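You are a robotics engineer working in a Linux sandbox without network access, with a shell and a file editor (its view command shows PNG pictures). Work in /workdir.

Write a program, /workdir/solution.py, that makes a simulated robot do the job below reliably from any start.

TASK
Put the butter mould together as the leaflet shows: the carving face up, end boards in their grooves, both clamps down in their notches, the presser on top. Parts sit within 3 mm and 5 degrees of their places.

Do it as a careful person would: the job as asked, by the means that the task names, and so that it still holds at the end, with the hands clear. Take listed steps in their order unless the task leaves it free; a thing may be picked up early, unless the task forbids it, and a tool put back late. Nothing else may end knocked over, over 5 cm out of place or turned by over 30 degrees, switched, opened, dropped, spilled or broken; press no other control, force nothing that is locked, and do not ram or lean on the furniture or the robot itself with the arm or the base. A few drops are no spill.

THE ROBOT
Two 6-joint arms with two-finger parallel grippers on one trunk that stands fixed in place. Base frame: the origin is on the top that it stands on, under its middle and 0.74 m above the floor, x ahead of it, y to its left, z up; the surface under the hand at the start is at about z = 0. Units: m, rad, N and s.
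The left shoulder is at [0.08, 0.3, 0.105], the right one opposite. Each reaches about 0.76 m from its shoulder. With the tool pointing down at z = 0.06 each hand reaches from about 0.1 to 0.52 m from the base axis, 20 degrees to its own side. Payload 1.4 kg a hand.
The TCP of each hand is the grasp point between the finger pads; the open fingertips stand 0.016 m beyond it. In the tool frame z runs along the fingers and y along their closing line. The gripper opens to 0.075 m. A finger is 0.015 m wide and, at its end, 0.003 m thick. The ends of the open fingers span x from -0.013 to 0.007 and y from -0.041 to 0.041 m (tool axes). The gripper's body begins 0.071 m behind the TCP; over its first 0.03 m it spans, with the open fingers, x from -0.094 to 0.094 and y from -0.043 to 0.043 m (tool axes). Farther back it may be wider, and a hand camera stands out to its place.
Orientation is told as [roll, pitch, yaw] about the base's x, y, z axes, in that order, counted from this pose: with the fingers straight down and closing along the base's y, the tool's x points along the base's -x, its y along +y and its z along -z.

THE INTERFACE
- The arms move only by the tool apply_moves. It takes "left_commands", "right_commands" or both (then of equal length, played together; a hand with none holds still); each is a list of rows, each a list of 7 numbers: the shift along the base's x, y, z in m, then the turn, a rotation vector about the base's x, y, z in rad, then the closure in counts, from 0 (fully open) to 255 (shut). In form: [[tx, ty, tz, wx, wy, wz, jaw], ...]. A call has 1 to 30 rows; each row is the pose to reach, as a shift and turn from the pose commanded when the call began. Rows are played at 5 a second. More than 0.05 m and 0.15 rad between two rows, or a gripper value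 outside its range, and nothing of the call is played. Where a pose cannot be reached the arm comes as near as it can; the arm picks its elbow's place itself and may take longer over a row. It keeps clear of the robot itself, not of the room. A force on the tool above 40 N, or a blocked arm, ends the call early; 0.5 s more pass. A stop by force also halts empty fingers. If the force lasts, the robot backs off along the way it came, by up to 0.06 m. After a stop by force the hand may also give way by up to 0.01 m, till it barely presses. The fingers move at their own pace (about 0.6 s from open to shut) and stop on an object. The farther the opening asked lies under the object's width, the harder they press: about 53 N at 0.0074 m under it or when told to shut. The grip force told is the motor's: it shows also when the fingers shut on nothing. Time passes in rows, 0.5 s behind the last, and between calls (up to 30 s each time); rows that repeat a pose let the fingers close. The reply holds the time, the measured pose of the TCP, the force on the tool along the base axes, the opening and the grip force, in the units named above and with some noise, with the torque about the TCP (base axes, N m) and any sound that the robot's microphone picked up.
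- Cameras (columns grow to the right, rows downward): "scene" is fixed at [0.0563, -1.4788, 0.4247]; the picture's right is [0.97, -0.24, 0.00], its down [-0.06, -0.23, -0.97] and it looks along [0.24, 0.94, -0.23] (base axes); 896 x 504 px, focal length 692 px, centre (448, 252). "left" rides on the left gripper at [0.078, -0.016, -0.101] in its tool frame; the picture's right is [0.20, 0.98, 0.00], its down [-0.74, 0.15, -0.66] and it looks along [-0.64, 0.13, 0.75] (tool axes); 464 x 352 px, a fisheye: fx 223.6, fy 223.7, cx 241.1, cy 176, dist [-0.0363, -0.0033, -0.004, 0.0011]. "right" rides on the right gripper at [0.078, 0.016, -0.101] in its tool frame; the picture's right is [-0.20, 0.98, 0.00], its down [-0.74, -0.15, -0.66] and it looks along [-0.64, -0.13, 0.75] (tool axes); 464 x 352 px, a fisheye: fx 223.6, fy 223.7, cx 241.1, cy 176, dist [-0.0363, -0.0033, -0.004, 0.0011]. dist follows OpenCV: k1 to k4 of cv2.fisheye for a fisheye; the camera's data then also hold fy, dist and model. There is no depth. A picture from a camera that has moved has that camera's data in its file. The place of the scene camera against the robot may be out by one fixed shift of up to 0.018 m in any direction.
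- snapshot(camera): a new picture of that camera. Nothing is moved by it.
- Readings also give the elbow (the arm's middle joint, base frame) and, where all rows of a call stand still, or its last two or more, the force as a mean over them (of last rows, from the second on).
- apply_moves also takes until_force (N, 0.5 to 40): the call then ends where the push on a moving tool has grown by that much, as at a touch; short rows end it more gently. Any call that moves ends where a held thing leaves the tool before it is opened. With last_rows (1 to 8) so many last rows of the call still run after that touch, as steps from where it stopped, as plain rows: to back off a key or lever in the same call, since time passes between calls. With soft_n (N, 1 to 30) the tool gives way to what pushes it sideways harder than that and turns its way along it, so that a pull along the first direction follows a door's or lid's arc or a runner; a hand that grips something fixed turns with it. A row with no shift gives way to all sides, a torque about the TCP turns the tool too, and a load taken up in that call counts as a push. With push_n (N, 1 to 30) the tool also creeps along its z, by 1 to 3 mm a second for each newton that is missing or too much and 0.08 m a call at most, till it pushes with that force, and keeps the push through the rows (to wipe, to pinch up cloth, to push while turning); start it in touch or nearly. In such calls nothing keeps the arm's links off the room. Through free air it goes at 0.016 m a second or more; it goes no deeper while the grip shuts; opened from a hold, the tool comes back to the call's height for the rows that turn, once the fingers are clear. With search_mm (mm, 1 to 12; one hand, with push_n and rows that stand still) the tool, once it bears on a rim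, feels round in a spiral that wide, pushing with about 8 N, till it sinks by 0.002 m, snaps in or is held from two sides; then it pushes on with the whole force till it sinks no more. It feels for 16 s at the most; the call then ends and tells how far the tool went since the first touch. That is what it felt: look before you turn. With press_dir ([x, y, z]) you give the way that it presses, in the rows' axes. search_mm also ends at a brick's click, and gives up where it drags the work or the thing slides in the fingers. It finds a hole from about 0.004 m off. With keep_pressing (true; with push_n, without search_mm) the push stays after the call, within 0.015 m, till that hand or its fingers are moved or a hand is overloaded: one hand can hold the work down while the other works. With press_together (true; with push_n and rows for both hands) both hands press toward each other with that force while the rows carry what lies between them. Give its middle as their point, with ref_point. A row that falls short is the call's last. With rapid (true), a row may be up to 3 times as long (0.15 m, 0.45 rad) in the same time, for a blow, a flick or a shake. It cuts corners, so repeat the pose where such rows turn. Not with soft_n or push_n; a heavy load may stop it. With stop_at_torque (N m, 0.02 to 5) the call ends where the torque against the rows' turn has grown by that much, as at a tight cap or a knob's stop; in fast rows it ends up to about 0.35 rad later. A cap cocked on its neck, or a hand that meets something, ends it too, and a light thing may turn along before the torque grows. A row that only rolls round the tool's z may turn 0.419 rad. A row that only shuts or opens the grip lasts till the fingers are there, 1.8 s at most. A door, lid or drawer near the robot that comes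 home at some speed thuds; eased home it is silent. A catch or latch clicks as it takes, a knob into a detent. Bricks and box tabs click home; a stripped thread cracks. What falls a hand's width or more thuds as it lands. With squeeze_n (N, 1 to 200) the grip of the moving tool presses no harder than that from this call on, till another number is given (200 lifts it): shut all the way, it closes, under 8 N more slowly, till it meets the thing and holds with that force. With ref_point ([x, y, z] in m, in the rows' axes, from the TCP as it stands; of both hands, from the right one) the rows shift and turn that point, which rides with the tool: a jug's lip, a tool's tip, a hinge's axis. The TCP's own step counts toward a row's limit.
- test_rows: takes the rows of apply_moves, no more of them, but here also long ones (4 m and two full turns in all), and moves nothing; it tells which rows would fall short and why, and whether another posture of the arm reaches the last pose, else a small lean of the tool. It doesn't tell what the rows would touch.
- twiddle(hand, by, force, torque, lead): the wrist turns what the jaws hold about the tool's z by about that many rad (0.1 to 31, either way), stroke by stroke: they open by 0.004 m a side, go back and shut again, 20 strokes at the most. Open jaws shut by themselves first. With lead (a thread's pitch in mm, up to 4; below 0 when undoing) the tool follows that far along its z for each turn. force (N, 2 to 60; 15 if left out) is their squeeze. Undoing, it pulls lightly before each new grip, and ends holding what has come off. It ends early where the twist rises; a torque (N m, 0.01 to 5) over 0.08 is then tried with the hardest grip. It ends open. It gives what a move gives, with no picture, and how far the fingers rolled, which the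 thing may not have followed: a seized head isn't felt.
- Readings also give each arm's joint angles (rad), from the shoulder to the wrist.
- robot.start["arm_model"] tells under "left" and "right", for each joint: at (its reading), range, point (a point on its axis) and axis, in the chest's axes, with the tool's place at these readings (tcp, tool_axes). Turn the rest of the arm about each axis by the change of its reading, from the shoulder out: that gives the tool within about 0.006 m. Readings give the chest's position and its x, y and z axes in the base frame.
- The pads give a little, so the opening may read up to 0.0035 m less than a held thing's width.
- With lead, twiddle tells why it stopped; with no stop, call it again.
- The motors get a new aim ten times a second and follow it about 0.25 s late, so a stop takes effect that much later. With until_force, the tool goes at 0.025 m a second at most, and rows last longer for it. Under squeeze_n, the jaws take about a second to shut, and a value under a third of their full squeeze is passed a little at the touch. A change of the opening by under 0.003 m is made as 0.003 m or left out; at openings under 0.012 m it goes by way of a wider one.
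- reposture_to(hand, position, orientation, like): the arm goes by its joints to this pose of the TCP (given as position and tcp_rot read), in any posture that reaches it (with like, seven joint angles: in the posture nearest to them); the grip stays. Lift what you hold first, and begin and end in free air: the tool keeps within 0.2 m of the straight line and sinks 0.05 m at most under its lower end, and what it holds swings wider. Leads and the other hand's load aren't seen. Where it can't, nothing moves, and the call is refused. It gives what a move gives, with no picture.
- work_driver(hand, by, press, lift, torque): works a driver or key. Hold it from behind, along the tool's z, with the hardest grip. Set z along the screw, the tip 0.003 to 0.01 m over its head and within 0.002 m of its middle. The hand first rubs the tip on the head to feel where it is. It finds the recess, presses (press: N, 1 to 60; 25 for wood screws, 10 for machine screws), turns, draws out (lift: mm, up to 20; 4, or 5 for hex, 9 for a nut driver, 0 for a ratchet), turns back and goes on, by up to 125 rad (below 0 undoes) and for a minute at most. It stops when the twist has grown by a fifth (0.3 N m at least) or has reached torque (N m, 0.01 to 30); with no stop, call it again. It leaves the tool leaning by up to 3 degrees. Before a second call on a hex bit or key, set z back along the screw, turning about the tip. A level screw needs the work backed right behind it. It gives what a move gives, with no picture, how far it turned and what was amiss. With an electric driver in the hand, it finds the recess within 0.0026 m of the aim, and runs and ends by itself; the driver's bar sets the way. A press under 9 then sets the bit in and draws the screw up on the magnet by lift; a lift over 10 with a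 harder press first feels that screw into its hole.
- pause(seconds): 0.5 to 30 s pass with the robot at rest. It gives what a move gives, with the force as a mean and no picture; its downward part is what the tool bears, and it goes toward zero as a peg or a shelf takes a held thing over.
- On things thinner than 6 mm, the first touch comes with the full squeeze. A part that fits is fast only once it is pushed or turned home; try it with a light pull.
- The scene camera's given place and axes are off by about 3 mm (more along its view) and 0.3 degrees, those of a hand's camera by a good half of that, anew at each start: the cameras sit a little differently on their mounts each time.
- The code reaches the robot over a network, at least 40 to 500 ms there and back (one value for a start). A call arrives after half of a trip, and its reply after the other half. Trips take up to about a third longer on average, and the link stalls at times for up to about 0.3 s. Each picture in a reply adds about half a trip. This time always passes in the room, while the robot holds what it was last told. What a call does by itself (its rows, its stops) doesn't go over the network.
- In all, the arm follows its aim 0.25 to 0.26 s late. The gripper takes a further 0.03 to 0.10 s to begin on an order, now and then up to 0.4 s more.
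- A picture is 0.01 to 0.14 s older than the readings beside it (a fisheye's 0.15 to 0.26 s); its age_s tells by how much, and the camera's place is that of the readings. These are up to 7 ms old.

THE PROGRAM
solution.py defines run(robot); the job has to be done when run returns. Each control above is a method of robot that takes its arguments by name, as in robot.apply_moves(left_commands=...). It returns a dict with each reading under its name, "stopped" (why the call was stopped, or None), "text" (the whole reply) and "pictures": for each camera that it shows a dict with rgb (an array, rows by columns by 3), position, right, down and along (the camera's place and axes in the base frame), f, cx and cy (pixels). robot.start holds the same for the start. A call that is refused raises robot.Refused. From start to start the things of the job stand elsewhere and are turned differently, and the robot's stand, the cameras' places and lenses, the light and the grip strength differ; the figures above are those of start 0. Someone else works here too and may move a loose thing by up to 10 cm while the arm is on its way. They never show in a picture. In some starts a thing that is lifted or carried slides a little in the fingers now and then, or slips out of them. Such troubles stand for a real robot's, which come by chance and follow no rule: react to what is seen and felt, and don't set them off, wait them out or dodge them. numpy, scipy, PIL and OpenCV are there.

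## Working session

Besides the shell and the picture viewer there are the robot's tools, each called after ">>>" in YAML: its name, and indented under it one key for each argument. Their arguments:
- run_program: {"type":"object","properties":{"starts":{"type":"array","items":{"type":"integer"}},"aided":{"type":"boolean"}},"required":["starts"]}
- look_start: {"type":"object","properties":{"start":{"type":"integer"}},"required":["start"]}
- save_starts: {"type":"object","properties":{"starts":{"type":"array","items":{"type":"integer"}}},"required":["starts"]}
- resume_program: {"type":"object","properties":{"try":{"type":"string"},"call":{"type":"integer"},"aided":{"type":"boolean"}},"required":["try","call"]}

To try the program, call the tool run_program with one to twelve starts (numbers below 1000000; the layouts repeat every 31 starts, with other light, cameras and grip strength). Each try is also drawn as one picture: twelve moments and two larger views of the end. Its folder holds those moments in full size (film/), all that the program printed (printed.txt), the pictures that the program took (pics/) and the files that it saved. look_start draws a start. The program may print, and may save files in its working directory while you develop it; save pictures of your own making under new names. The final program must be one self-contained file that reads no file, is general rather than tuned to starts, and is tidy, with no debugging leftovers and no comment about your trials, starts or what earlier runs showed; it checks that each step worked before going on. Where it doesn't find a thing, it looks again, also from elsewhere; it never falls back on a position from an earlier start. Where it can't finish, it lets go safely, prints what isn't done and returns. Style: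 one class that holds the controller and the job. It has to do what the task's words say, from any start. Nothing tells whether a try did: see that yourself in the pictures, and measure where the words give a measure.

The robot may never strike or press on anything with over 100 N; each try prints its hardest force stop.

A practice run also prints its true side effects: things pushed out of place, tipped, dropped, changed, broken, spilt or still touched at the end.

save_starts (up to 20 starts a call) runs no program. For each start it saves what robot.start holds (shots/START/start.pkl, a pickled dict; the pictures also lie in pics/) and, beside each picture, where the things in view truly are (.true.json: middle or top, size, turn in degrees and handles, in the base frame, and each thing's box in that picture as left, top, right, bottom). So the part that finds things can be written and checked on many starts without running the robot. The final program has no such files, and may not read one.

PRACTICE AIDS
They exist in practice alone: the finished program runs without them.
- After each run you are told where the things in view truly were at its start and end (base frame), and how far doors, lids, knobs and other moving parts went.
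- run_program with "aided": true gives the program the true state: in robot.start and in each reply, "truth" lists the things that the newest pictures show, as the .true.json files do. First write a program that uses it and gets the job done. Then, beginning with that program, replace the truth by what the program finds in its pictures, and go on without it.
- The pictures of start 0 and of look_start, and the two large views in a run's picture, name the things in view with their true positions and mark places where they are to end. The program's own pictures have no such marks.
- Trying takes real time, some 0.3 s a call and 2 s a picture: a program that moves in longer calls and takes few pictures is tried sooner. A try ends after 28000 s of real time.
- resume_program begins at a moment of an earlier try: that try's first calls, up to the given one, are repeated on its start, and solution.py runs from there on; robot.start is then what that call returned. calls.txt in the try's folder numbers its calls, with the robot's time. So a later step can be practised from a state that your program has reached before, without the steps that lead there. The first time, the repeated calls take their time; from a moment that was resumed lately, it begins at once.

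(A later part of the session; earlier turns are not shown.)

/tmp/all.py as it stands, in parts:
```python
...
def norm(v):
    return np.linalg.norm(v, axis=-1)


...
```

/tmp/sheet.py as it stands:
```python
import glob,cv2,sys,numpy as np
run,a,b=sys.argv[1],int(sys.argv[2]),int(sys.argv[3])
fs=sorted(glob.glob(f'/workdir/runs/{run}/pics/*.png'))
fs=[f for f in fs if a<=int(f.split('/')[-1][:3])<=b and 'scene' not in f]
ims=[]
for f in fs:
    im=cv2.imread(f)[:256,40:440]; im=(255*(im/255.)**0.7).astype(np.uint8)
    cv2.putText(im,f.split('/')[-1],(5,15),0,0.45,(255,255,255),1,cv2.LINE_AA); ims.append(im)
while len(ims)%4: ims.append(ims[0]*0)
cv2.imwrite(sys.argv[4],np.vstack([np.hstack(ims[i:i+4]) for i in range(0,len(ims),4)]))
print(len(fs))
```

View /workdir/v/a1.png

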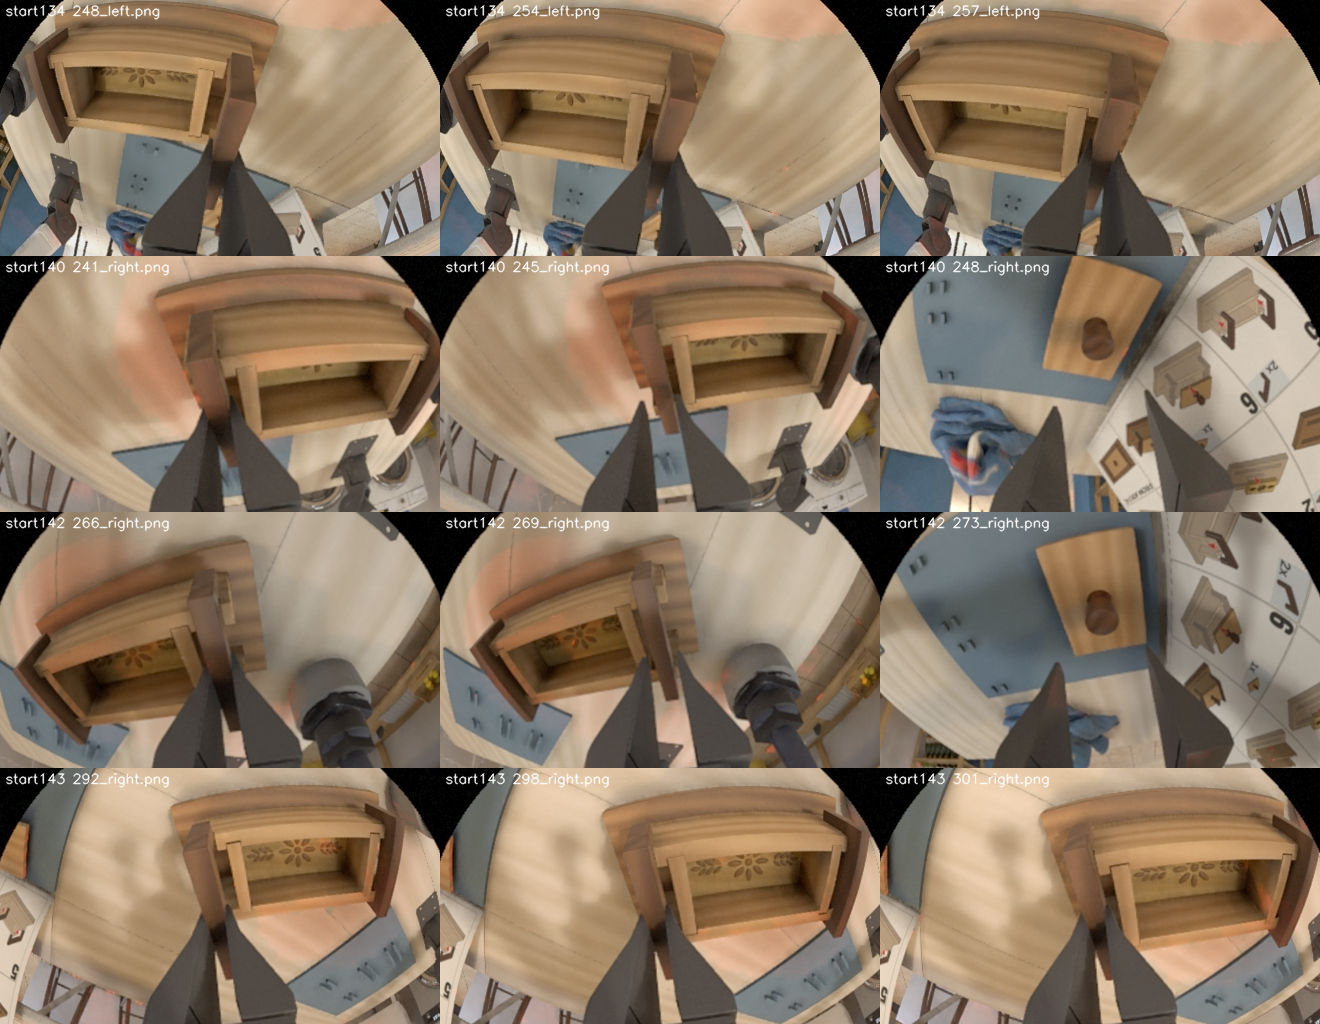

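View /workdir/v/a2.png

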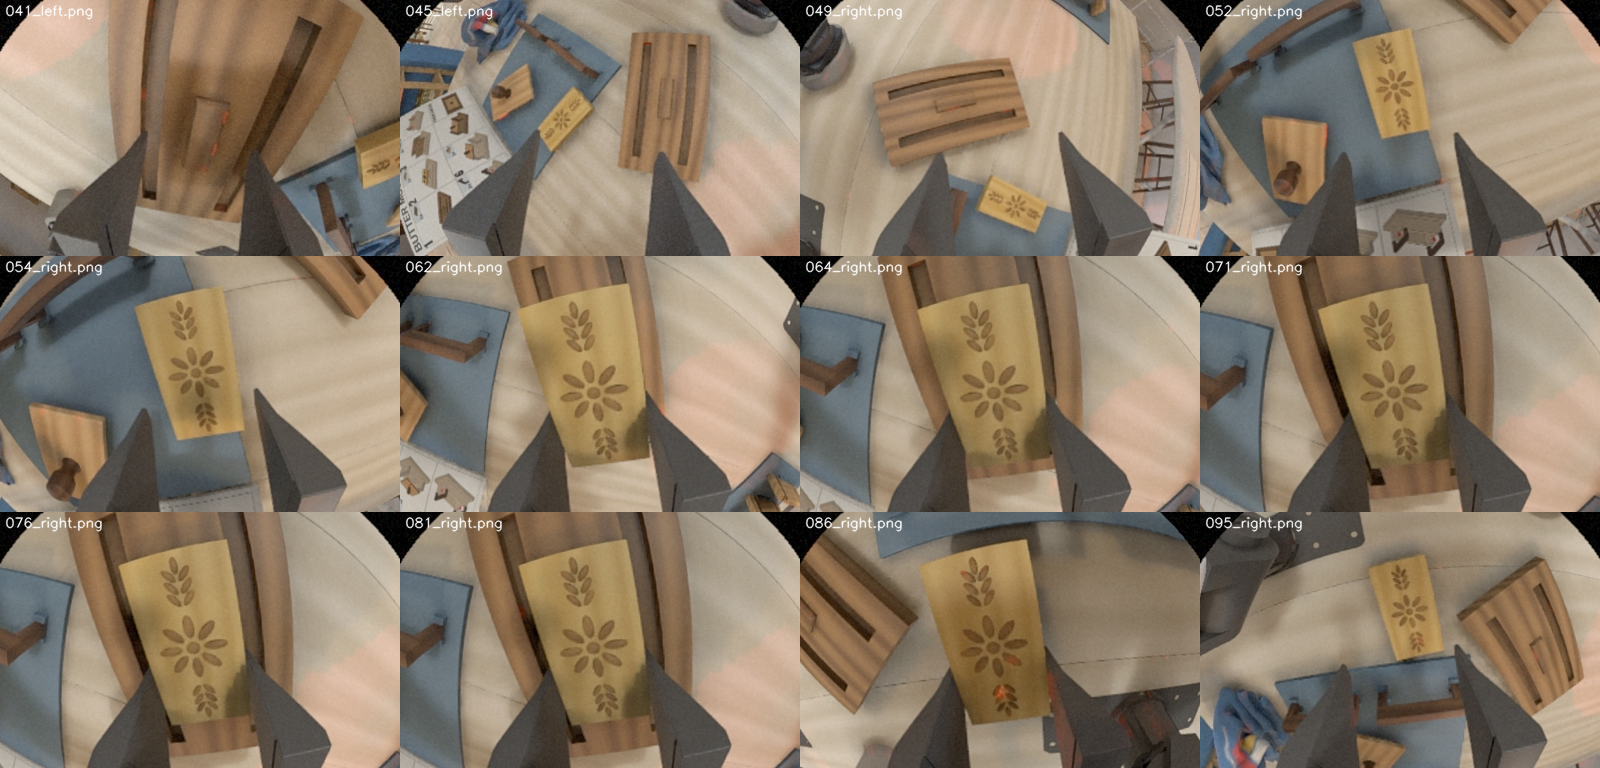

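```bash
cd /workdir && cat > /tmp/meas.py <<'E'
import numpy as np,sys
seats=dict(s=[(0,.0346,.046,180),(0,-.0346,.046,0)],e=[(.0601,0,.051,90),(-.0601,0,.051,90)],c=[(.0782,0,.068,90),(-.0782,0,.068,90)],p=[(0,0,.030,0)],r=[(0,0,.098,0)])
for line in sys.stdin:
    if not line.strip(): continue
    name,*items=line.split(';')
    bx,by,bz,ba=map(float,items[0].split()[1:]); c,s=np.cos(np.radians(ba)),np.sin(np.radians(ba))
    worst=(0,''); wa=0; kinds=''
    for it in items[1:]:
        k,*v=it.split(); x,y,z,a=map(float,v); kinds+=k
        p=np.array([c*(x-bx)+s*(y-by),-s*(x-bx)+c*(y-by),z])
        seat=min(seats[k],key=lambda q:np.linalg.norm(p-q[:3])); per=360 if k=='s' else 180
        worst=max(worst,(np.linalg.norm(p-seat[:3])*1000,k)); wa=max(wa,abs((a-ba-seat[3]+per/2)%per-per/2))
    print(name,''.join(sorted(kinds)),'worst %.1f mm (%s), %.0f deg'%(*worst,wa))
E
python3 /tmp/meas.py <<'E'
134;b .193 .067 .014 16;s .184 .1 .046 -164;e .251 .084 .051 106;c .268 .088 .068 -74;s .203 .034 .046 16;c .118 .046 .068 -74;r .193 .068 .098 16
135;b .204 -.038 .014 -179;s .203 -.003 .046 -179;e .264 -.037 .051 -89;c .282 -.036 .068 91;s .205 -.073 .046 1;e .144 -.039 .051 -89;c .126 -.04 .068 91;p .204 -.038 .03 -179;r .205 -.037 .098 -179
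136;b .193 -.064 .014 -1;s .193 -.098 .046 -1;e .133 -.063 .051 89;c .116 -.062 .068 89;s .194 -.029 .046 179;e .254 -.066 .051 -91;c .272 -.066 .068 89;p .193 -.064 .03 -1;r .194 -.063 .098 -1
137;b .203 -.03 .014 30;s .22 -.059 .046 30;e .151 -.06 .051 121;c .27 .01 .068 120;s .185 0 .046 -150;e .255 .001 .051 -59;c .136 -.069 .068 120;p .203 -.03 .03 -150;r .203 -.029 .098 31
138;b .253 -.019 .014 32;s .271 -.048 .046 32;e .201 -.051 .051 122;c .319 .022 .068 -58;s .234 .01 .046 -148;e .304 .013 .051 -58;c .187 -.06 .068 122;p .253 -.019 .03 -148;r .254 -.019 .098 -148
139;b .238 -.003 .014 -145;s .258 -.031 .046 35;e .188 -.037 .051 125;c .174 -.047 .068 -55;s .218 .025 .046 -145;e .287 .032 .051 125;c .302 .042 .068 125;p .238 -.003 .03 35;r .238 -.003 .098 -145
140;b .198 -.034 .014 -3;s .196 -.069 .046 -2;e .137 -.032 .051 87;c .12 -.031 .068 88;s .199 0 .046 178;e .258 -.037 .051 -93;c .276 -.038 .068 88;p .198 -.034 .03 178;r .198 -.034 .098 -2
141;b .193 -.014 .014 -1;s .194 .021 .046 179;e .253 -.015 .051 89;c .271 -.015 .068 89;s .193 -.048 .046 -1;e .133 -.012 .051 89;c .115 -.012 .068 89;p .193 -.014 .03 -1;r .194 -.013 .098 179
142;b .225 -.02 .014 -151;s .208 .011 .046 -151;e .173 -.049 .051 119;c .293 .019 .068 119;s .242 -.049 .046 29;e .278 .011 .051 119;c .157 -.058 .068 119;p .225 -.019 .03 -151;r .226 -.018 .098 29
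143;b .195 -.078 .014 -42;s .218 -.053 .046 138;e .15 -.039 .051 48;c .137 -.027 .068 48;s .172 -.104 .046 -42;e .239 -.119 .051 -132;c .254 -.131 .068 48;r .196 -.078 .098 138
E
python3 /tmp/sheet.py 024_start143 70 140 v/a2.png
```

```text
134 ccerss worst 1.0 mm (r), 0 deg
135 cceeprss worst 1.4 mm (r), 0 deg
136 cceeprss worst 1.4 mm (r), 0 deg
137 cceeprss worst 1.2 mm (c), 1 deg
138 cceeprss worst 1.0 mm (e), 0 deg
139 cceeprss worst 0.9 mm (e), 0 deg
140 cceeprss worst 1.5 mm (e), 1 deg
141 cceeprss worst 1.4 mm (r), 0 deg
142 cceeprss worst 2.2 mm (r), 0 deg
143 cceerss worst 1.3 mm (c), 0 deg
18
```

View /workdir/v/a2.png

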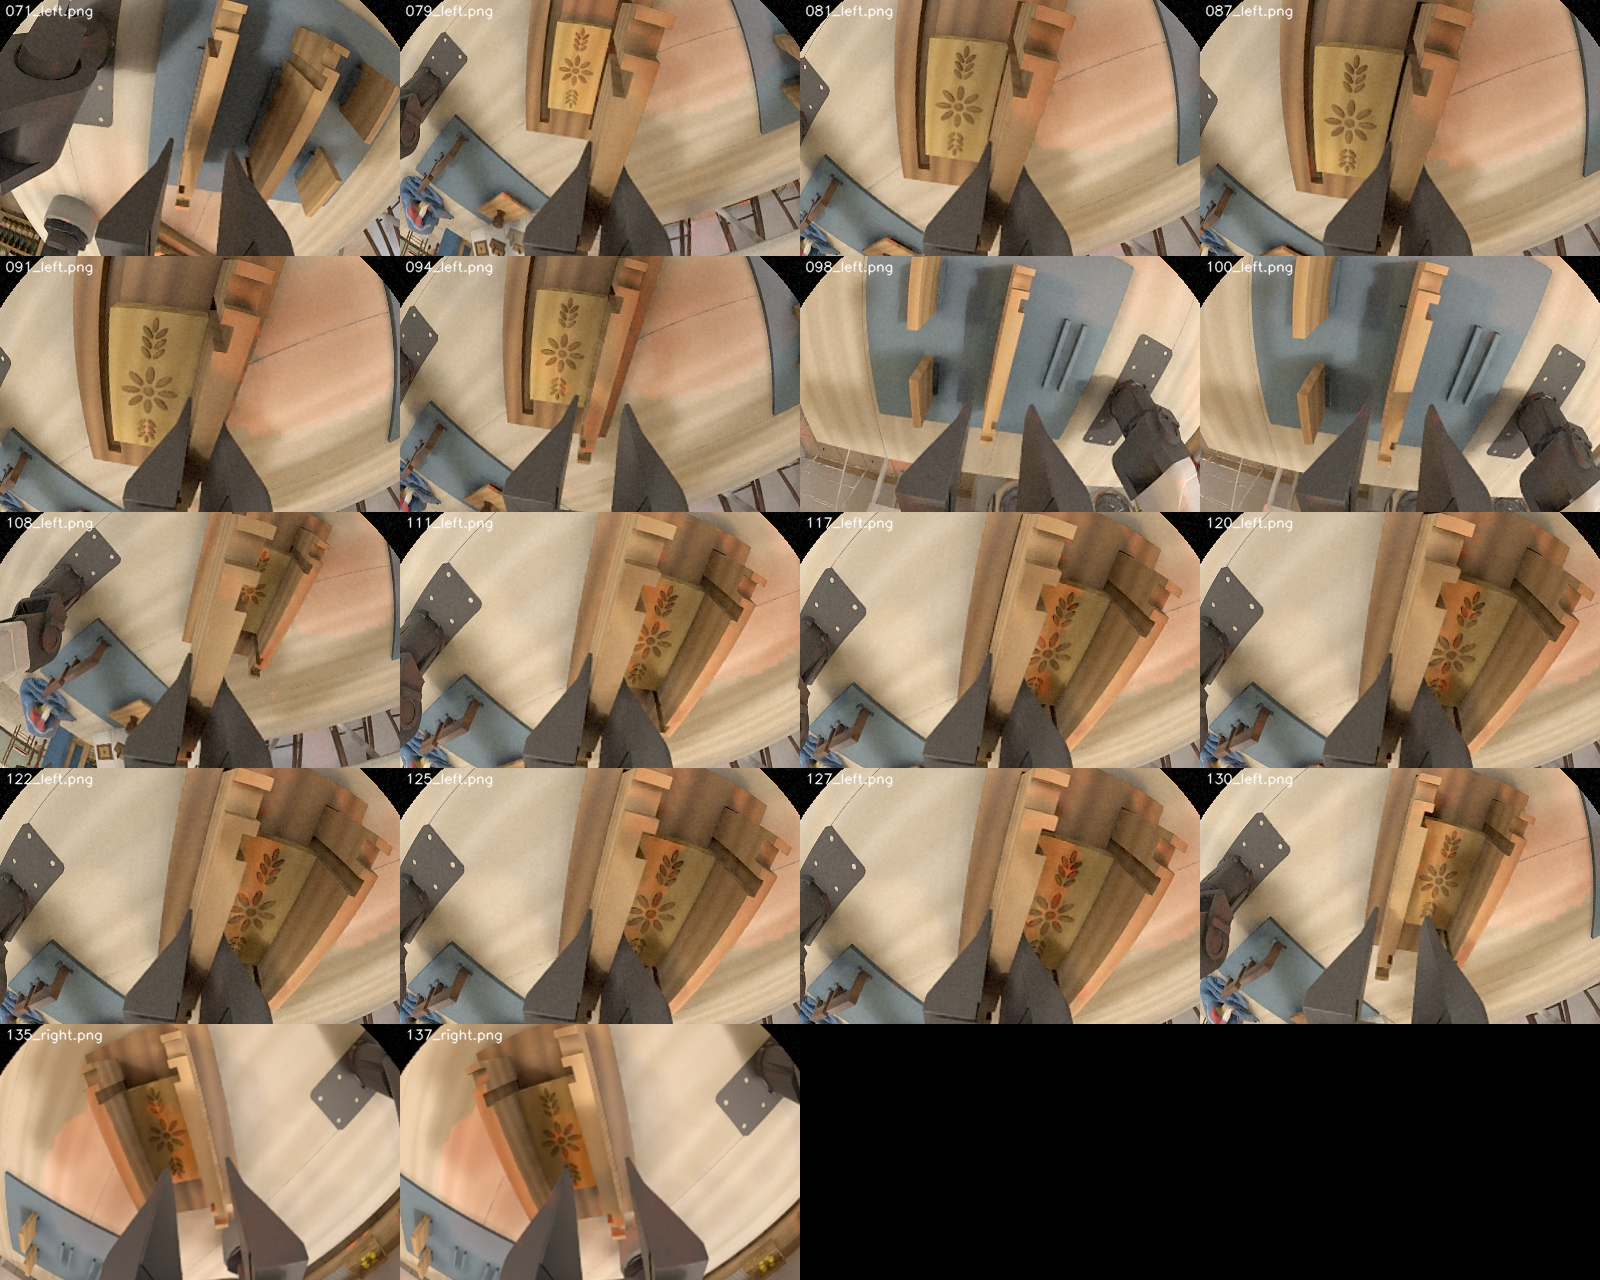

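>>> run_program:
  starts: [144,145,146,147,148,149,150,151,152,153,154]

```text
start 144: the program ran to its end; ended at 703 s after 260 calls; force stops 0; side effects: none; picture: runs/025_start144/film.png
truly, at the start (base frame, m): butter mould base middle [0.351, 0.195, 0.014], turned -14.0 degrees; grooved mould side middle [0.306, 0.516, 0.042], turned 76.0 degrees; mould end board middle [0.466, 0.535, 0.037], turned -104.0 degrees; mould clamp middle [0.28, -0.069, 0.034], turned -90.0 degrees; grooved mould side middle [0.374, 0.499, 0.042], turned 76.0 degrees; mould end board middle [0.437, 0.423, 0.037], turned -104.0 degrees; mould clamp middle [0.28, -0.201, 0.034], turned -90.0 degrees; carved print plate middle [0.355, -0.135, 0.016], turned -90.0 degrees; butter presser middle [0.458, -0.135, 0.038], turned -90.0 degrees; small blue t-shirt middle [0.325, -0.395, 0.035], its own corners (two of the hem, then the upper outer ends) [[0.258, -0.395, 0.002], [0.313, -0.392, 0.002], [0.359, -0.49, 0.001], [0.271, -0.318, 0.001]], the middle of its top edge [0.43, -0.407, 0.004], 21% lying open; mould presser board middle [0.38, -0.135, 0.008], turned -90.0 degrees; butter mould leaflet middle [0.627, -0.21, 0.133], turned -90.0 degrees; mould side board middle [0.398, 0.492, 0.009], turned -104.0 degrees; stoneware vinegar cruet middle [0.37, -0.289, -0.313], turned -90.0 degrees
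truly, at the end (base frame, m): butter mould base middle [0.197, 0.111, 0.014], turned 44.0 degrees; grooved mould side middle [0.221, 0.086, 0.046], turned 44.0 degrees; mould end board middle [0.154, 0.069, 0.051], turned 134.0 degrees; mould clamp middle [0.253, 0.165, 0.068], turned -46.0 degrees; grooved mould side middle [0.173, 0.136, 0.046], turned -136.0 degrees; mould end board middle [0.241, 0.153, 0.051], turned 134.0 degrees; mould clamp middle [0.141, 0.057, 0.068], turned -46.0 degrees; butter presser middle [0.197, 0.112, 0.098], turned 44.0 degrees; small blue t-shirt middle [0.325, -0.395, 0.035], its own corners (two of the hem, then the upper outer ends) [[0.258, -0.395, 0.002], [0.313, -0.392, 0.002], [0.359, -0.49, 0.001], [0.271, -0.318, 0.001]], the middle of its top edge [0.43, -0.407, 0.004], 21% lying open; mould side board middle [0.398, 0.493, 0.009], turned -104.0 degrees; mould presser board middle [0.38, -0.135, 0.008], turned -90.0 degrees; butter mould leaflet middle [0.627, -0.21, 0.133], turned -90.0 degrees
Trying again, as the plate is not where it was
The butter mould is together.

start 145: the program ran to its end; ended at 702 s after 253 calls; force stops 0; side effects: none; picture: runs/025_start145/film.png
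truly, at the start (base frame, m): butter mould base middle [0.329, -0.117, 0.014], turned 57.0 degrees; grooved mould side middle [0.307, 0.236, 0.042], turned 95.0 degrees; mould end board middle [0.451, 0.307, 0.037], turned -85.0 degrees; mould clamp middle [0.28, -0.369, 0.034], turned -90.0 degrees; grooved mould side middle [0.376, 0.242, 0.042], turned 95.0 degrees; mould end board middle [0.461, 0.192, 0.037], turned -85.0 degrees; mould clamp middle [0.28, -0.501, 0.034], turned -90.0 degrees; carved print plate middle [0.461, -0.296, 0.015], turned 6.0 degrees; butter presser middle [0.458, -0.435, 0.038], turned -90.0 degrees; mould side board middle [0.401, 0.245, 0.009], turned -85.0 degrees; mould presser board middle [0.38, -0.435, 0.008], turned -90.0 degrees; small blue t-shirt middle [0.325, -0.695, 0.035], its own corners (two of the hem, then the upper outer ends) [[0.258, -0.695, 0.002], [0.313, -0.692, 0.002], [0.359, -0.79, 0.001], [0.271, -0.618, 0.001]], the middle of its top edge [0.43, -0.707, 0.004], 21% lying open; butter mould leaflet middle [0.631, -0.486, 0.133], turned -91.0 degrees
truly, at the end (base frame, m): butter mould base middle [0.211, 0.004, 0.014], turned -13.0 degrees; grooved mould side middle [0.203, -0.03, 0.046], turned -13.0 degrees; mould end board middle [0.152, 0.017, 0.051], turned -103.0 degrees; mould clamp middle [0.135, 0.021, 0.068], turned 77.0 degrees; grooved mould side middle [0.218, 0.037, 0.046], turned 167.0 degrees; mould end board middle [0.269, -0.01, 0.051], turned -103.0 degrees; mould clamp middle [0.287, -0.014, 0.068], turned 77.0 degrees; carved print plate middle [0.211, 0.004, 0.03], turned -13.0 degrees; butter presser middle [0.212, 0.004, 0.098], turned -12.0 degrees; mould presser board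 middle [0.38, -0.435, 0.008], turned -90.0 degrees; mould side board middle [0.4, 0.244, 0.009], turned -85.0 degrees; small blue t-shirt middle [0.325, -0.695, 0.035], its own corners (two of the hem, then the upper outer ends) [[0.258, -0.695, 0.002], [0.313, -0.692, 0.002], [0.359, -0.79, 0.001], [0.271, -0.618, 0.001]], the middle of its top edge [0.43, -0.707, 0.004], 21% lying open; butter mould leaflet middle [0.631, -0.486, 0.133], turned -91.0 degrees
Trying again, as the plate lies otherwise than was thought
The butter mould is together.

start 146: the program ran to its end; ended at 664 s after 265 calls; force stops 0; side effects: none; picture: runs/025_start146/film.png
truly, at the start (base frame, m): butter mould base middle [0.238, -0.189, 0.014], turned 59.0 degrees; grooved mould side middle [0.212, 0.216, 0.042], turned 87.0 degrees; mould end board middle [0.365, 0.265, 0.037], turned -93.0 degrees; mould clamp middle [0.18, -0.419, 0.034], turned -90.0 degrees; grooved mould side middle [0.282, 0.212, 0.042], turned 87.0 degrees; mould end board middle [0.358, 0.149, 0.037], turned -93.0 degrees; mould clamp middle [0.18, -0.551, 0.034], turned -90.0 degrees; carved print plate middle [0.255, -0.485, 0.016], turned -90.0 degrees; butter presser middle [0.358, -0.485, 0.038], turned -90.0 degrees; mould side board middle [0.307, 0.21, 0.009], turned -93.0 degrees; mould presser board middle [0.28, -0.485, 0.008], turned -90.0 degrees; small blue t-shirt middle [0.225, -0.745, 0.035], its own corners (two of the hem, then the upper outer ends) [[0.158, -0.745, 0.002], [0.213, -0.742, 0.002], [0.259, -0.84, 0.001], [0.171, -0.668, 0.001]], the middle of its top edge [0.33, -0.757, 0.004], 21% lying open; butter mould leaflet middle [0.527, -0.56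, 0.133], turned -90.0 degrees
truly, at the end (base frame, m): butter mould base middle [0.186, -0.03, 0.014], turned 177.0 degrees; grooved mould side middle [0.184, -0.065, 0.046], turned -4.0 degrees; mould end board middle [0.126, -0.027, 0.051], turned 87.0 degrees; mould clamp middle [0.108, -0.025, 0.068], turned 86.0 degrees; grooved mould side middle [0.188, 0.004, 0.046], turned 177.0 degrees; mould end board middle [0.246, -0.034, 0.051], turned -93.0 degrees; mould clamp middle [0.264, -0.035, 0.068], turned 86.0 degrees; carved print plate middle [0.186, -0.03, 0.03], turned -3.0 degrees; butter presser middle [0.187, -0.03, 0.098], turned -3.0 degrees; mould presser board middle [0.28, -0.485, 0.008], turned -90.0 degrees; mould side board middle [0.307, 0.21, 0.009], turned -93.0 degrees; butter mould leaflet middle [0.527, -0.56, 0.133], turned -90.0 degrees; small blue t-shirt middle [0.225, -0.745, 0.035], its own corners (two of the hem, then the upper outer ends) [[0.158, -0.745, 0.002], [0.213, -0.742, 0.002], [0.259, -0.84, 0.001], [0.171, -0.668, 0.001]], the middle of its top edge [0.33, -0.757, 0.004], 21% lying open
Trying again, as the base is not where it was
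Trying again, as the side slipped out of the left hand
The butter mould is together.

start 147: the program ran to its end; ended at 604 s after 253 calls; force stops 0; side effects: none; picture: runs/025_start147/film.png
truly, at the start (base frame, m): butter mould base middle [0.308, -0.14, 0.014], turned 115.0 degrees; grooved mould side middle [0.309, 0.294, 0.042], turned 62.0 degrees; mould end board middle [0.469, 0.276, 0.037], turned -118.0 degrees; mould clamp middle [0.28, -0.369, 0.034], turned -90.0 degrees; grooved mould side middle [0.371, 0.262, 0.042], turned 62.0 degrees; mould end board middle [0.415, 0.173, 0.037], turned -118.0 degrees; mould clamp middle [0.28, -0.501, 0.034], turned -90.0 degrees; carved print plate middle [0.368, -0.43, 0.016], turned 83.0 degrees; butter presser middle [0.458, -0.435, 0.038], turned -90.0 degrees; mould side board middle [0.393, 0.25, 0.009], turned -118.0 degrees; mould presser board middle [0.38, -0.435, 0.008], turned -90.0 degrees; butter mould leaflet middle [0.627, -0.51, 0.133], turned -90.0 degrees; small blue t-shirt middle [0.325, -0.695, 0.035], its own corners (two of the hem, then the upper outer ends) [[0.258, -0.695, 0.002], [0.313, -0.692, 0.002], [0.359, -0.79, 0.001], [0.271, -0.618, 0.001]], the middle of its top edge [0.43, -0.707, 0.004], 21% lying open
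truly, at the end (base frame, m): butter mould base middle [0.227, 0.003, 0.014], turned 162.0 degrees; grooved mould side middle [0.216, -0.029, 0.046], turned -18.0 degrees; mould end board middle [0.284, -0.015, 0.051], turned 72.0 degrees; mould clamp middle [0.152, 0.027, 0.068], turned 72.0 degrees; grooved mould side middle [0.237, 0.036, 0.046], turned 162.0 degrees; mould end board middle [0.169, 0.021, 0.051], turned 72.0 degrees; mould clamp middle [0.301, -0.02, 0.068], turned 72.0 degrees; carved print plate middle [0.227, 0.003, 0.03], turned 162.0 degrees; butter presser middle [0.226, 0.003, 0.098], turned -17.0 degrees; mould presser board middle [0.38, -0.435, 0.008], turned -90.0 degrees; mould side board middle [0.392, 0.251, 0.009], turned -118.0 degrees; small blue t-shirt middle [0.325, -0.695, 0.035], its own corners (two of the hem, then the upper outer ends) [[0.258, -0.695, 0.002], [0.313, -0.692, 0.002], [0.359, -0.79, 0.001], [0.271, -0.618, 0.001]], the middle of its top edge [0.43, -0.707, 0.004], 21% lying open; butter mould leaflet middle [0.627, -0.51, 0.133], turned -90.0 degrees
Trying again, as the plate does not sit in its seat
Trying again, as the plate sits in its seat after all
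The butter mould is together.

start 148: the program ran to its end; ended at 569 s after 237 calls; force stops 0; side effects: none; picture: runs/025_start148/film.png
truly, at the start (base frame, m): butter mould base middle [0.307, -0.082, 0.014], turned 171.0 degrees; grooved mould side middle [0.321, 0.226, 0.042], turned 119.0 degrees; mould end board middle [0.424, 0.349, 0.037], turned -61.0 degrees; mould clamp middle [0.28, -0.269, 0.034], turned -90.0 degrees; grooved mould side middle [0.382, 0.26, 0.042], turned 119.0 degrees; mould end board middle [0.48, 0.248, 0.037], turned -61.0 degrees; mould clamp middle [0.28, -0.401, 0.034], turned -90.0 degrees; carved print plate middle [0.347, -0.258, 0.016], turned 117.0 degrees; butter presser middle [0.428, -0.401, 0.038], turned -94.0 degrees; mould side board middle [0.404, 0.272, 0.009], turned -61.0 degrees; mould presser board middle [0.38, -0.335, 0.008], turned -90.0 degrees; butter mould leaflet middle [0.627, -0.41, 0.133], turned -90.0 degrees; small blue t-shirt middle [0.325, -0.595, 0.035], its own corners (two of the hem, then the upper outer ends) [[0.258, -0.595, 0.002], [0.313, -0.592, 0.002], [0.359, -0.69, 0.001], [0.271, -0.518, 0.001]], the middle of its top edge [0.43, -0.607, 0.004], 21% lying open
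truly, at the end (base frame, m): butter mould base middle [0.199, -0.042, 0.014], turned 180.0 degrees; grooved mould side middle [0.199, -0.076, 0.046], turned 0.0 degrees; mould end board middle [0.139, -0.042, 0.051], turned -90.0 degrees; mould clamp middle [0.121, -0.042, 0.068], turned 90.0 degrees; grooved mould side middle [0.199, -0.007, 0.046], turned 180.0 degrees; mould end board middle [0.26, -0.042, 0.051], turned -90.0 degrees; mould clamp middle [0.278, -0.042, 0.068], turned 90.0 degrees; carved print plate middle [0.199, -0.042, 0.03], turned 180.0 degrees; butter presser middle [0.2, -0.041, 0.098], turned 0.0 degrees; small blue t-shirt middle [0.325, -0.595, 0.035], its own corners (two of the hem, then the upper outer ends) [[0.258, -0.595, 0.002], [0.313, -0.592, 0.002], [0.359, -0.69, 0.001], [0.271, -0.518, 0.001]], the middle of its top edge [0.43, -0.607, 0.004], 21% lying open; mould presser board middle [0.38, -0.335, 0.008], turned -90.0 degrees; mould side board middle [0.404, 0.272, 0.009], turned -61.0 degrees; butter mould leaflet middle [0.627, -0.41, 0.133], turned -90.0 degrees
The butter mould is together.

start 149: the program ran to its end; ended at 609 s after 253 calls; force stops 0; side effects: none; picture: runs/025_start149/film.png
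truly, at the start (base frame, m): butter mould base middle [0.294, -0.072, 0.014], turned 180.0 degrees; grooved mould side middle [0.293, 0.317, 0.042], turned 87.0 degrees; mould end board middle [0.446, 0.367, 0.037], turned -93.0 degrees; mould clamp middle [0.28, -0.269, 0.034], turned -90.0 degrees; grooved mould side middle [0.363, 0.313, 0.042], turned 87.0 degrees; mould end board middle [0.44, 0.251, 0.037], turned -93.0 degrees; mould clamp middle [0.28, -0.401, 0.034], turned -90.0 degrees; carved print plate middle [0.355, -0.335, 0.016], turned -90.0 degrees; butter presser middle [0.458, -0.335, 0.038], turned -90.0 degrees; mould side board middle [0.388, 0.312, 0.009], turned -93.0 degrees; mould presser board middle [0.38, -0.335, 0.008], turned -90.0 degrees; butter mould leaflet middle [0.631, -0.417, 0.133], turned -90.0 degrees; small blue t-shirt middle [0.325, -0.595, 0.035], its own corners (two of the hem, then the upper outer ends) [[0.258, -0.595, 0.002], [0.313, -0.592, 0.002], [0.359, -0.69, 0.001], [0.271, -0.518, 0.001]], the middle of its top edge [0.43, -0.607, 0.004], 21% lying open
truly, at the end (base frame, m): butter mould base middle [0.206, -0.039, 0.014], turned 180.0 degrees; grooved mould side middle [0.206, -0.073, 0.046], turned 0.0 degrees; mould end board middle [0.145, -0.039, 0.051], turned 90.0 degrees; mould clamp middle [0.128, -0.039, 0.068], turned -90.0 degrees; grooved mould side middle [0.206, -0.004, 0.046], turned 180.0 degrees; mould end board middle [0.266, -0.039, 0.051], turned -90.0 degrees; mould clamp middle [0.284, -0.039, 0.068], turned 90.0 degrees; carved print plate middle [0.206, -0.039, 0.03], turned 180.0 degrees; butter presser middle [0.206, -0.038, 0.098], turned 0.0 degrees; small blue t-shirt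 middle [0.325, -0.595, 0.035], its own corners (two of the hem, then the upper outer ends) [[0.258, -0.595, 0.002], [0.313, -0.592, 0.002], [0.359, -0.69, 0.001], [0.271, -0.518, 0.001]], the middle of its top edge [0.43, -0.607, 0.004], 21% lying open; mould presser board middle [0.38, -0.335, 0.008], turned -90.0 degrees; mould side board middle [0.388, 0.312, 0.009], turned -93.0 degrees; butter mould leaflet middle [0.631, -0.417, 0.133], turned -90.0 degrees
The butter mould is together.

start 150: the program ran to its end; ended at 653 s after 282 calls; force stops 0; side effects: none; picture: runs/025_start150/film.png
truly, at the start (base frame, m): butter mould base middle [0.314, 0.218, 0.014], turned -5.0 degrees; grooved mould side middle [0.328, 0.495, 0.042], turned 88.0 degrees; mould end board middle [0.48, 0.546, 0.037], turned -92.0 degrees; mould clamp middle [0.28, -0.069, 0.034], turned -90.0 degrees; grooved mould side middle [0.398, 0.492, 0.042], turned 88.0 degrees; mould end board middle [0.475, 0.431, 0.037], turned -92.0 degrees; mould clamp middle [0.28, -0.201, 0.034], turned -90.0 degrees; carved print plate middle [0.434, -0.064, 0.016], turned -17.0 degrees; butter presser middle [0.451, -0.215, 0.038], turned 78.0 degrees; small blue t-shirt middle [0.325, -0.395, 0.035], its own corners (two of the hem, then the upper outer ends) [[0.258, -0.395, 0.002], [0.313, -0.392, 0.002], [0.359, -0.49, 0.001], [0.271, -0.318, 0.001]], the middle of its top edge [0.43, -0.407, 0.004], 21% lying open; mould presser board middle [0.38, -0.135, 0.008], turned -90.0 degrees; butter mould leaflet middle [0.63, -0.238, 0.133], turned -91.0 degrees; mould side board middle [0.423, 0.491, 0.009], turned -92.0 degrees
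truly, at the end (base frame, m): butter mould base middle [0.219, 0.09, 0.014], turned 46.0 degrees; grooved mould side middle [0.244, 0.066, 0.046], turned 45.0 degrees; mould end board middle [0.177, 0.047, 0.051], turned 135.0 degrees; mould clamp middle [0.274, 0.146, 0.068], turned -45.0 degrees; grooved mould side middle [0.194, 0.114, 0.046], turned -134.0 degrees; mould end board middle [0.261, 0.133, 0.051], turned 135.0 degrees; mould clamp middle [0.164, 0.035, 0.068], turned -45.0 degrees; butter presser middle [0.219, 0.09, 0.098], turned -135.0 degrees; small blue t-shirt middle [0.325, -0.395, 0.035], its own corners (two of the hem, then the upper outer ends) [[0.258, -0.395, 0.002], [0.313, -0.392, 0.002], [0.359, -0.49, 0.001], [0.271, -0.318, 0.001]], the middle of its top edge [0.43, -0.407, 0.004], 21% lying open; mould side board middle [0.423, 0.491, 0.009], turned -92.0 degrees; mould presser board middle [0.38, -0.135, 0.008], turned -90.0 degrees; butter mould leaflet middle [0.63, -0.238, 0.133], turned -91.0 degrees
The butter mould is together.

start 151: the program ran to its end; ended at 581 s after 243 calls; force stops 0; side effects: none; picture: runs/025_start151/film.png
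truly, at the start (base frame, m): butter mould base middle [0.252, -0.084, 0.014], turned -170.0 degrees; grooved mould side middle [0.229, 0.251, 0.042], turned 68.0 degrees; mould end board middle [0.39, 0.249, 0.037], turned -112.0 degrees; mould clamp middle [0.18, -0.369, 0.034], turned -90.0 degrees; grooved mould side middle [0.294, 0.225, 0.042], turned 68.0 degrees; mould end board middle [0.346, 0.141, 0.037], turned -112.0 degrees; mould clamp middle [0.18, -0.501, 0.034], turned -90.0 degrees; carved print plate middle [0.249, -0.366, 0.016], turned -101.0 degrees; butter presser middle [0.358, -0.435, 0.038], turned -90.0 degrees; mould side board middle [0.317, 0.216, 0.009], turned -112.0 degrees; mould presser board middle [0.28, -0.435, 0.008], turned -90.0 degrees; butter mould leaflet middle [0.527, -0.51, 0.133], turned -90.0 degrees; linen napkin middle [0.831, -0.212, 0.14], its own corners [[0.673, -0.367, 0.141], [0.975, -0.369, 0.14], [0.983, -0.066, 0.142], [0.681, -0.063, 0.14]], 100% lying open; small blue t-shirt middle [0.225, -0.695, 0.035], its own corners (two of the hem, then the upper outer ends) [[0.158, -0.695, 0.002], [0.213, -0.692, 0.002], [0.259, -0.79, 0.001], [0.171, -0.618, 0.001]], the middle of its top edge [0.33, -0.707, 0.004], 21% lying open
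truly, at the end (base frame, m): butter mould base middle [0.251, -0.082, 0.014], turned -170.0 degrees; grooved mould side middle [0.246, -0.048, 0.046], turned -170.0 degrees; mould end board middle [0.311, -0.072, 0.051], turned 100.0 degrees; mould clamp middle [0.328, -0.069, 0.068], turned 100.0 degrees; grooved mould side middle [0.257, -0.116, 0.046], turned 10.0 degrees; mould end board middle [0.192, -0.092, 0.051], turned 100.0 degrees; mould clamp middle [0.175, -0.095, 0.068], turned 100.0 degrees; carved print plate middle [0.251, -0.082, 0.03], turned 9.0 degrees; butter presser middle [0.252, -0.081, 0.098], turned 10.0 degrees; mould presser board middle [0.28, -0.435, 0.008], turned -90.0 degrees; mould side board middle [0.317, 0.216, 0.009], turned -112.0 degrees; butter mould leaflet middle [0.527, -0.51, 0.133], turned -90.0 degrees; small blue t-shirt middle [0.225, -0.695, 0.035], its own corners (two of the hem, then the upper outer ends) [[0.158, -0.695, 0.002], [0.213, -0.692, 0.002], [0.259, -0.79, 0.001], [0.171, -0.618, 0.001]], the middle of its top edge [0.33, -0.707, 0.004], 21% lying open
Trying again, as the fingers met something on their way to the base
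The butter mould is together.

start 152: the program ran to its end; ended at 548 s after 238 calls; force stops 0; side effects: none; picture: runs/025_start152/film.png
truly, at the start (base frame, m): butter mould base middle [0.274, -0.084, 0.014], turned 156.0 degrees; grooved mould side middle [0.252, 0.218, 0.042], turned 86.0 degrees; mould end board middle [0.406, 0.266, 0.037], turned -94.0 degrees; mould clamp middle [0.23, -0.419, 0.034], turned -90.0 degrees; grooved mould side middle [0.322, 0.214, 0.042], turned 86.0 degrees; mould end board middle [0.398, 0.15, 0.037], turned -94.0 degrees; mould clamp middle [0.23, -0.551, 0.034], turned -90.0 degrees; carved print plate middle [0.319, -0.577, 0.016], turned 85.0 degrees; butter presser middle [0.408, -0.485, 0.038], turned -90.0 degrees; mould side board middle [0.347, 0.212, 0.009], turned -94.0 degrees; mould presser board middle [0.33, -0.485, 0.008], turned -90.0 degrees; butter mould leaflet middle [0.584, -0.556, 0.133], turned -91.0 degrees
truly, at the end (base frame, m): butter mould base middle [0.202, -0.022, 0.014], turned -180.0 degrees; grooved mould side middle [0.201, 0.013, 0.046], turned -180.0 degrees; mould end board middle [0.142, -0.023, 0.051], turned -90.0 degrees; mould clamp middle [0.124, -0.022, 0.068], turned 90.0 degrees; grooved mould side middle [0.202, -0.056, 0.046], turned 0.0 degrees; mould end board middle [0.262, -0.022, 0.051], turned -90.0 degrees; mould clamp middle [0.28, -0.021, 0.068], turned 90.0 degrees; carved print plate middle [0.202, -0.022, 0.03], turned -180.0 degrees; butter presser middle [0.201, -0.022, 0.098], turned 1.0 degrees; mould presser board middle [0.33, -0.485, 0.008], turned -90.0 degrees; mould side board middle [0.346, 0.212, 0.009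], turned -94.0 degrees; small blue t-shirt middle [0.275, -0.745, 0.035], its own corners (two of the hem, then the upper outer ends) [[0.208, -0.745, 0.002], [0.263, -0.742, 0.002], [0.309, -0.84, 0.001], [0.221, -0.668, 0.001]], the middle of its top edge [0.38, -0.757, 0.004], 21% lying open; butter mould leaflet middle [0.584, -0.556, 0.133], turned -91.0 degrees
The butter mould is together.

start 153: the program ran to its end; ended at 773 s after 288 calls; force stops 0; side effects: none; picture: runs/025_start153/film.png
truly, at the start (base frame, m): butter mould base middle [0.349, 0.251, 0.014], turned -121.0 degrees; grooved mould side middle [0.304, 0.596, 0.042], turned 73.0 degrees; mould end board middle [0.464, 0.606, 0.037], turned -107.0 degrees; mould clamp middle [0.28, -0.069, 0.034], turned -90.0 degrees; grooved mould side middle [0.371, 0.575, 0.042], turned 73.0 degrees; mould end board middle [0.429, 0.495, 0.037], turned -107.0 degrees; mould clamp middle [0.28, -0.201, 0.034], turned -90.0 degrees; carved print plate middle [0.35, -0.059, 0.016], turned 84.0 degrees; butter presser middle [0.454, -0.073, 0.038], turned 104.0 degrees; small blue t-shirt middle [0.325, -0.395, 0.035], its own corners (two of the hem, then the upper outer ends) [[0.258, -0.395, 0.002], [0.313, -0.392, 0.002], [0.359, -0.49, 0.001], [0.271, -0.318, 0.001]], the middle of its top edge [0.43, -0.407, 0.004], 21% lying open; mould presser board middle [0.38, -0.135, 0.008], turned -90.0 degrees; mould side board middle [0.394, 0.567, 0.009], turned -107.0 degrees; butter mould leaflet middle [0.627, -0.21, 0.133], turned -90.0 degrees
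truly, at the end (base frame, m): butter mould base middle [0.21, 0.133, 0.014], turned -119.0 degrees; grooved mould side middle [0.24, 0.116, 0.046], turned 61.0 degrees; mould end board middle [0.18, 0.08, 0.051], turned 150.0 degrees; mould clamp middle [0.248, 0.201, 0.068], turned -29.0 degrees; grooved mould side middle [0.18, 0.15, 0.046], turned -119.0 degrees; mould end board middle [0.239, 0.185, 0.051], turned 150.0 degrees; mould clamp middle [0.172, 0.065, 0.068], turned -30.0 degrees; butter presser middle [0.21, 0.133, 0.098], turned 60.0 degrees; small blue t-shirt middle [0.325, -0.395, 0.035], its own corners (two of the hem, then the upper outer ends) [[0.258, -0.395, 0.002], [0.313, -0.392, 0.002], [0.359, -0.49, 0.001], [0.271, -0.318, 0.001]], the middle of its top edge [0.43, -0.407, 0.004], 21% lying open; mould side board middle [0.394, 0.567, 0.009], turned -108.0 degrees; mould presser board middle [0.38, -0.135, 0.008], turned -90.0 degrees; butter mould leaflet middle [0.627, -0.21, 0.133], turned -90.0 degrees
Trying again, as the plate lies otherwise than was thought
Trying again, as the side slipped out of the left hand
The butter mould is together.

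start 154: the program ran to its end; ended at 628 s after 269 calls; force stops 0; side effects: none; picture: runs/025_start154/film.png
truly, at the start (base frame, m): butter mould base middle [0.296, 0.294, 0.014], turned -103.0 degrees; grooved mould side middle [0.308, 0.584, 0.042], turned 99.0 degrees; mould end board middle [0.448, 0.664, 0.037], turned -81.0 degrees; mould clamp middle [0.28, -0.069, 0.034], turned -90.0 degrees; grooved mould side middle [0.377, 0.595, 0.042], turned 99.0 degrees; mould end board middle [0.465, 0.549, 0.037], turned -81.0 degrees; mould clamp middle [0.28, -0.201, 0.034], turned -90.0 degrees; carved print plate middle [0.355, -0.204, 0.016], turned -110.0 degrees; butter presser middle [0.458, -0.135, 0.038], turned -90.0 degrees; small blue t-shirt middle [0.325, -0.395, 0.035], its own corners (two of the hem, then the upper outer ends) [[0.258, -0.395, 0.002], [0.313, -0.392, 0.002], [0.359, -0.49, 0.001], [0.271, -0.318, 0.001]], the middle of its top edge [0.43, -0.407, 0.004], 21% lying open; mould presser board middle [0.38, -0.135, 0.008], turned -90.0 degrees; butter mould leaflet middle [0.631, -0.224, 0.133], turned -91.0 degrees; mould side board middle [0.402, 0.599, 0.009], turned -81.0 degrees; stoneware vinegar cruet middle [0.37, -0.289, -0.313], turned -90.0 degrees
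truly, at the end (base frame, m): butter mould base middle [0.218, 0.128, 0.014], turned -148.0 degrees; grooved mould side middle [0.2, 0.157, 0.046], turned -148.0 degrees; mould end board middle [0.269, 0.16, 0.051], turned 123.0 degrees; mould clamp middle [0.285, 0.169, 0.068], turned -58.0 degrees; grooved mould side middle [0.237, 0.099, 0.046], turned 32.0 degrees; mould end board middle [0.167, 0.095, 0.051], turned 123.0 degrees; mould clamp middle [0.153, 0.086, 0.068], turned -58.0 degrees; butter presser middle [0.219, 0.128, 0.098], turned -147.0 degrees; small blue t-shirt middle [0.325, -0.395, 0.035], its own corners (two of the hem, then the upper outer ends) [[0.258, -0.395, 0.002], [0.313, -0.392, 0.002], [0.359, -0.49, 0.001], [0.271, -0.318, 0.001]], the middle of its top edge [0.43, -0.407, 0.004], 21% lying open; mould side board middle [0.4, 0.598, 0.009], turned -81.0 degrees; mould presser board middle [0.38, -0.135, 0.008], turned -90.0 degrees; butter mould leaflet middle [0.631, -0.224, 0.133], turned -91.0 degrees
The butter mould is together.
```

```bash
cd /workdir && cmp solution.py final_v2.py && echo same; python3 /tmp/meas.py <<'E'
144;b .197 .111 .014 44;s .221 .086 .046 44;e .154 .069 .051 134;c .253 .165 .068 -46;s .173 .136 .046 -136;e .241 .153 .051 134;c .141 .057 .068 -46;r .197 .112 .098 44
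145;b .211 .004 .014 -13;s .203 -.03 .046 -13;e .152 .017 .051 -103;c .135 .021 .068 77;s .218 .037 .046 167;e .269 -.01 .051 -103;c .287 -.014 .068 77;p .211 .004 .03 -13;r .212 .004 .098 -12
146;b .186 -.03 .014 177;s .184 -.065 .046 -4;e .126 -.027 .051 87;c .108 -.025 .068 86;s .188 .004 .046 177;e .246 -.034 .051 -93;c .264 -.035 .068 86;p .186 -.03 .03 -3;r .187 -.03 .098 -3
147;b .227 .003 .014 162;s .216 -.029 .046 -18;e .284 -.015 .051 72;c .152 .027 .068 72;s .237 .036 .046 162;e .169 .021 .051 72;c .301 -.02 .068 72;p .227 .003 .03 162;r .226 .003 .098 -17
148;b .199 -.042 .014 180;s .199 -.076 .046 0;e .139 -.042 .051 -90;c .121 -.042 .068 90;s .199 -.007 .046 180;e .26 -.042 .051 -90;c .278 -.042 .068 90;p .199 -.042 .03 180;r .2 -.041 .098 0
149;b .206 -.039 .014 180;s .206 -.073 .046 0;e .145 -.039 .051 90;c .128 -.039 .068 -90;s .206 -.004 .046 180;e .266 -.039 .051 -90;c .284 -.039 .068 90;p .206 -.039 .03 180;r .206 -.038 .098 0
150;b .219 .09 .014 46;s .244 .066 .046 45;e .177 .047 .051 135;c .274 .146 .068 -45;s .194 .114 .046 -134;e .261 .133 .051 135;c .164 .035 .068 -45;r .219 .09 .098 -135
151;b .251 -.082 .014 -170;s .246 -.048 .046 -170;e .311 -.072 .051 100;c .328 -.069 .068 100;s .257 -.116 .046 10;e .192 -.092 .051 100;c .175 -.095 .068 100;p .251 -.082 .03 9;r .252 -.081 .098 10
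152;b .202 -.022 .014 -180;s .201 .013 .046 -180;e .142 -.023 .051 -90;c .124 -.022 .068 90;s .202 -.056 .046 0;e .262 -.022 .051 -90;c .28 -.021 .068 90;p .202 -.022 .03 -180;r .201 -.022 .098 1
153;b .21 .133 .014 -119;s .24 .116 .046 61;e .18 .08 .051 150;c .248 .201 .068 -29;s .18 .15 .046 -119;e .239 .185 .051 150;c .172 .065 .068 -30;r .21 .133 .098 60
154;b .218 .128 .014 -148;s .2 .157 .046 -148;e .269 .16 .051 123;c .285 .169 .068 -58;s .237 .099 .046 32;e .167 .095 .051 123;c .153 .086 .068 -58;r .219 .128 .098 -147
E
cat > /tmp/carv.py <<'E'
import glob,cv2,sys,numpy as np
ims=[]
for run in sys.argv[2:]:
    fs=sorted(glob.glob(f'/workdir/runs/{run}/pics/*.png'))
    for i in eval(sys.argv[1]):
        im=cv2.imread(fs[i])[:220,40:440]; im=(255*(im/255.)**0.7).astype(np.uint8); im=cv2.resize(im,None,fx=.8,fy=.8,interpolation=cv2.INTER_AREA)
        cv2.putText(im,run[9:]+' '+fs[i].split('/')[-1][:3],(5,15),0,0.45,(255,255,255),1,cv2.LINE_AA); ims.append(im)
while len(ims)%4: ims.append(ims[0]*0)
cv2.imwrite('/workdir/v/a.png',np.vstack([np.hstack(ims[i:i+4]) for i in range(0,len(ims),4)]))
E
python3 /tmp/carv.py '(-13,-1)' $(ls runs | grep ^025)
```

```text
same
144 cceerss worst 1.0 mm (r), 0 deg
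145 cceeprss worst 1.1 mm (s), 1 deg
146 cceeprss worst 1.0 mm (r), 1 deg
147 cceeprss worst 1.2 mm (c), 1 deg
148 cceeprss worst 1.4 mm (r), 0 deg
149 cceeprss worst 1.0 mm (r), 0 deg
150 cceerss worst 1.4 mm (c), 1 deg
151 cceeprss worst 1.4 mm (r), 1 deg
152 cceeprss worst 1.1 mm (s), 1 deg
153 cceerss worst 1.0 mm (e), 1 deg
154 cceerss worst 1.4 mm (c), 1 deg
```

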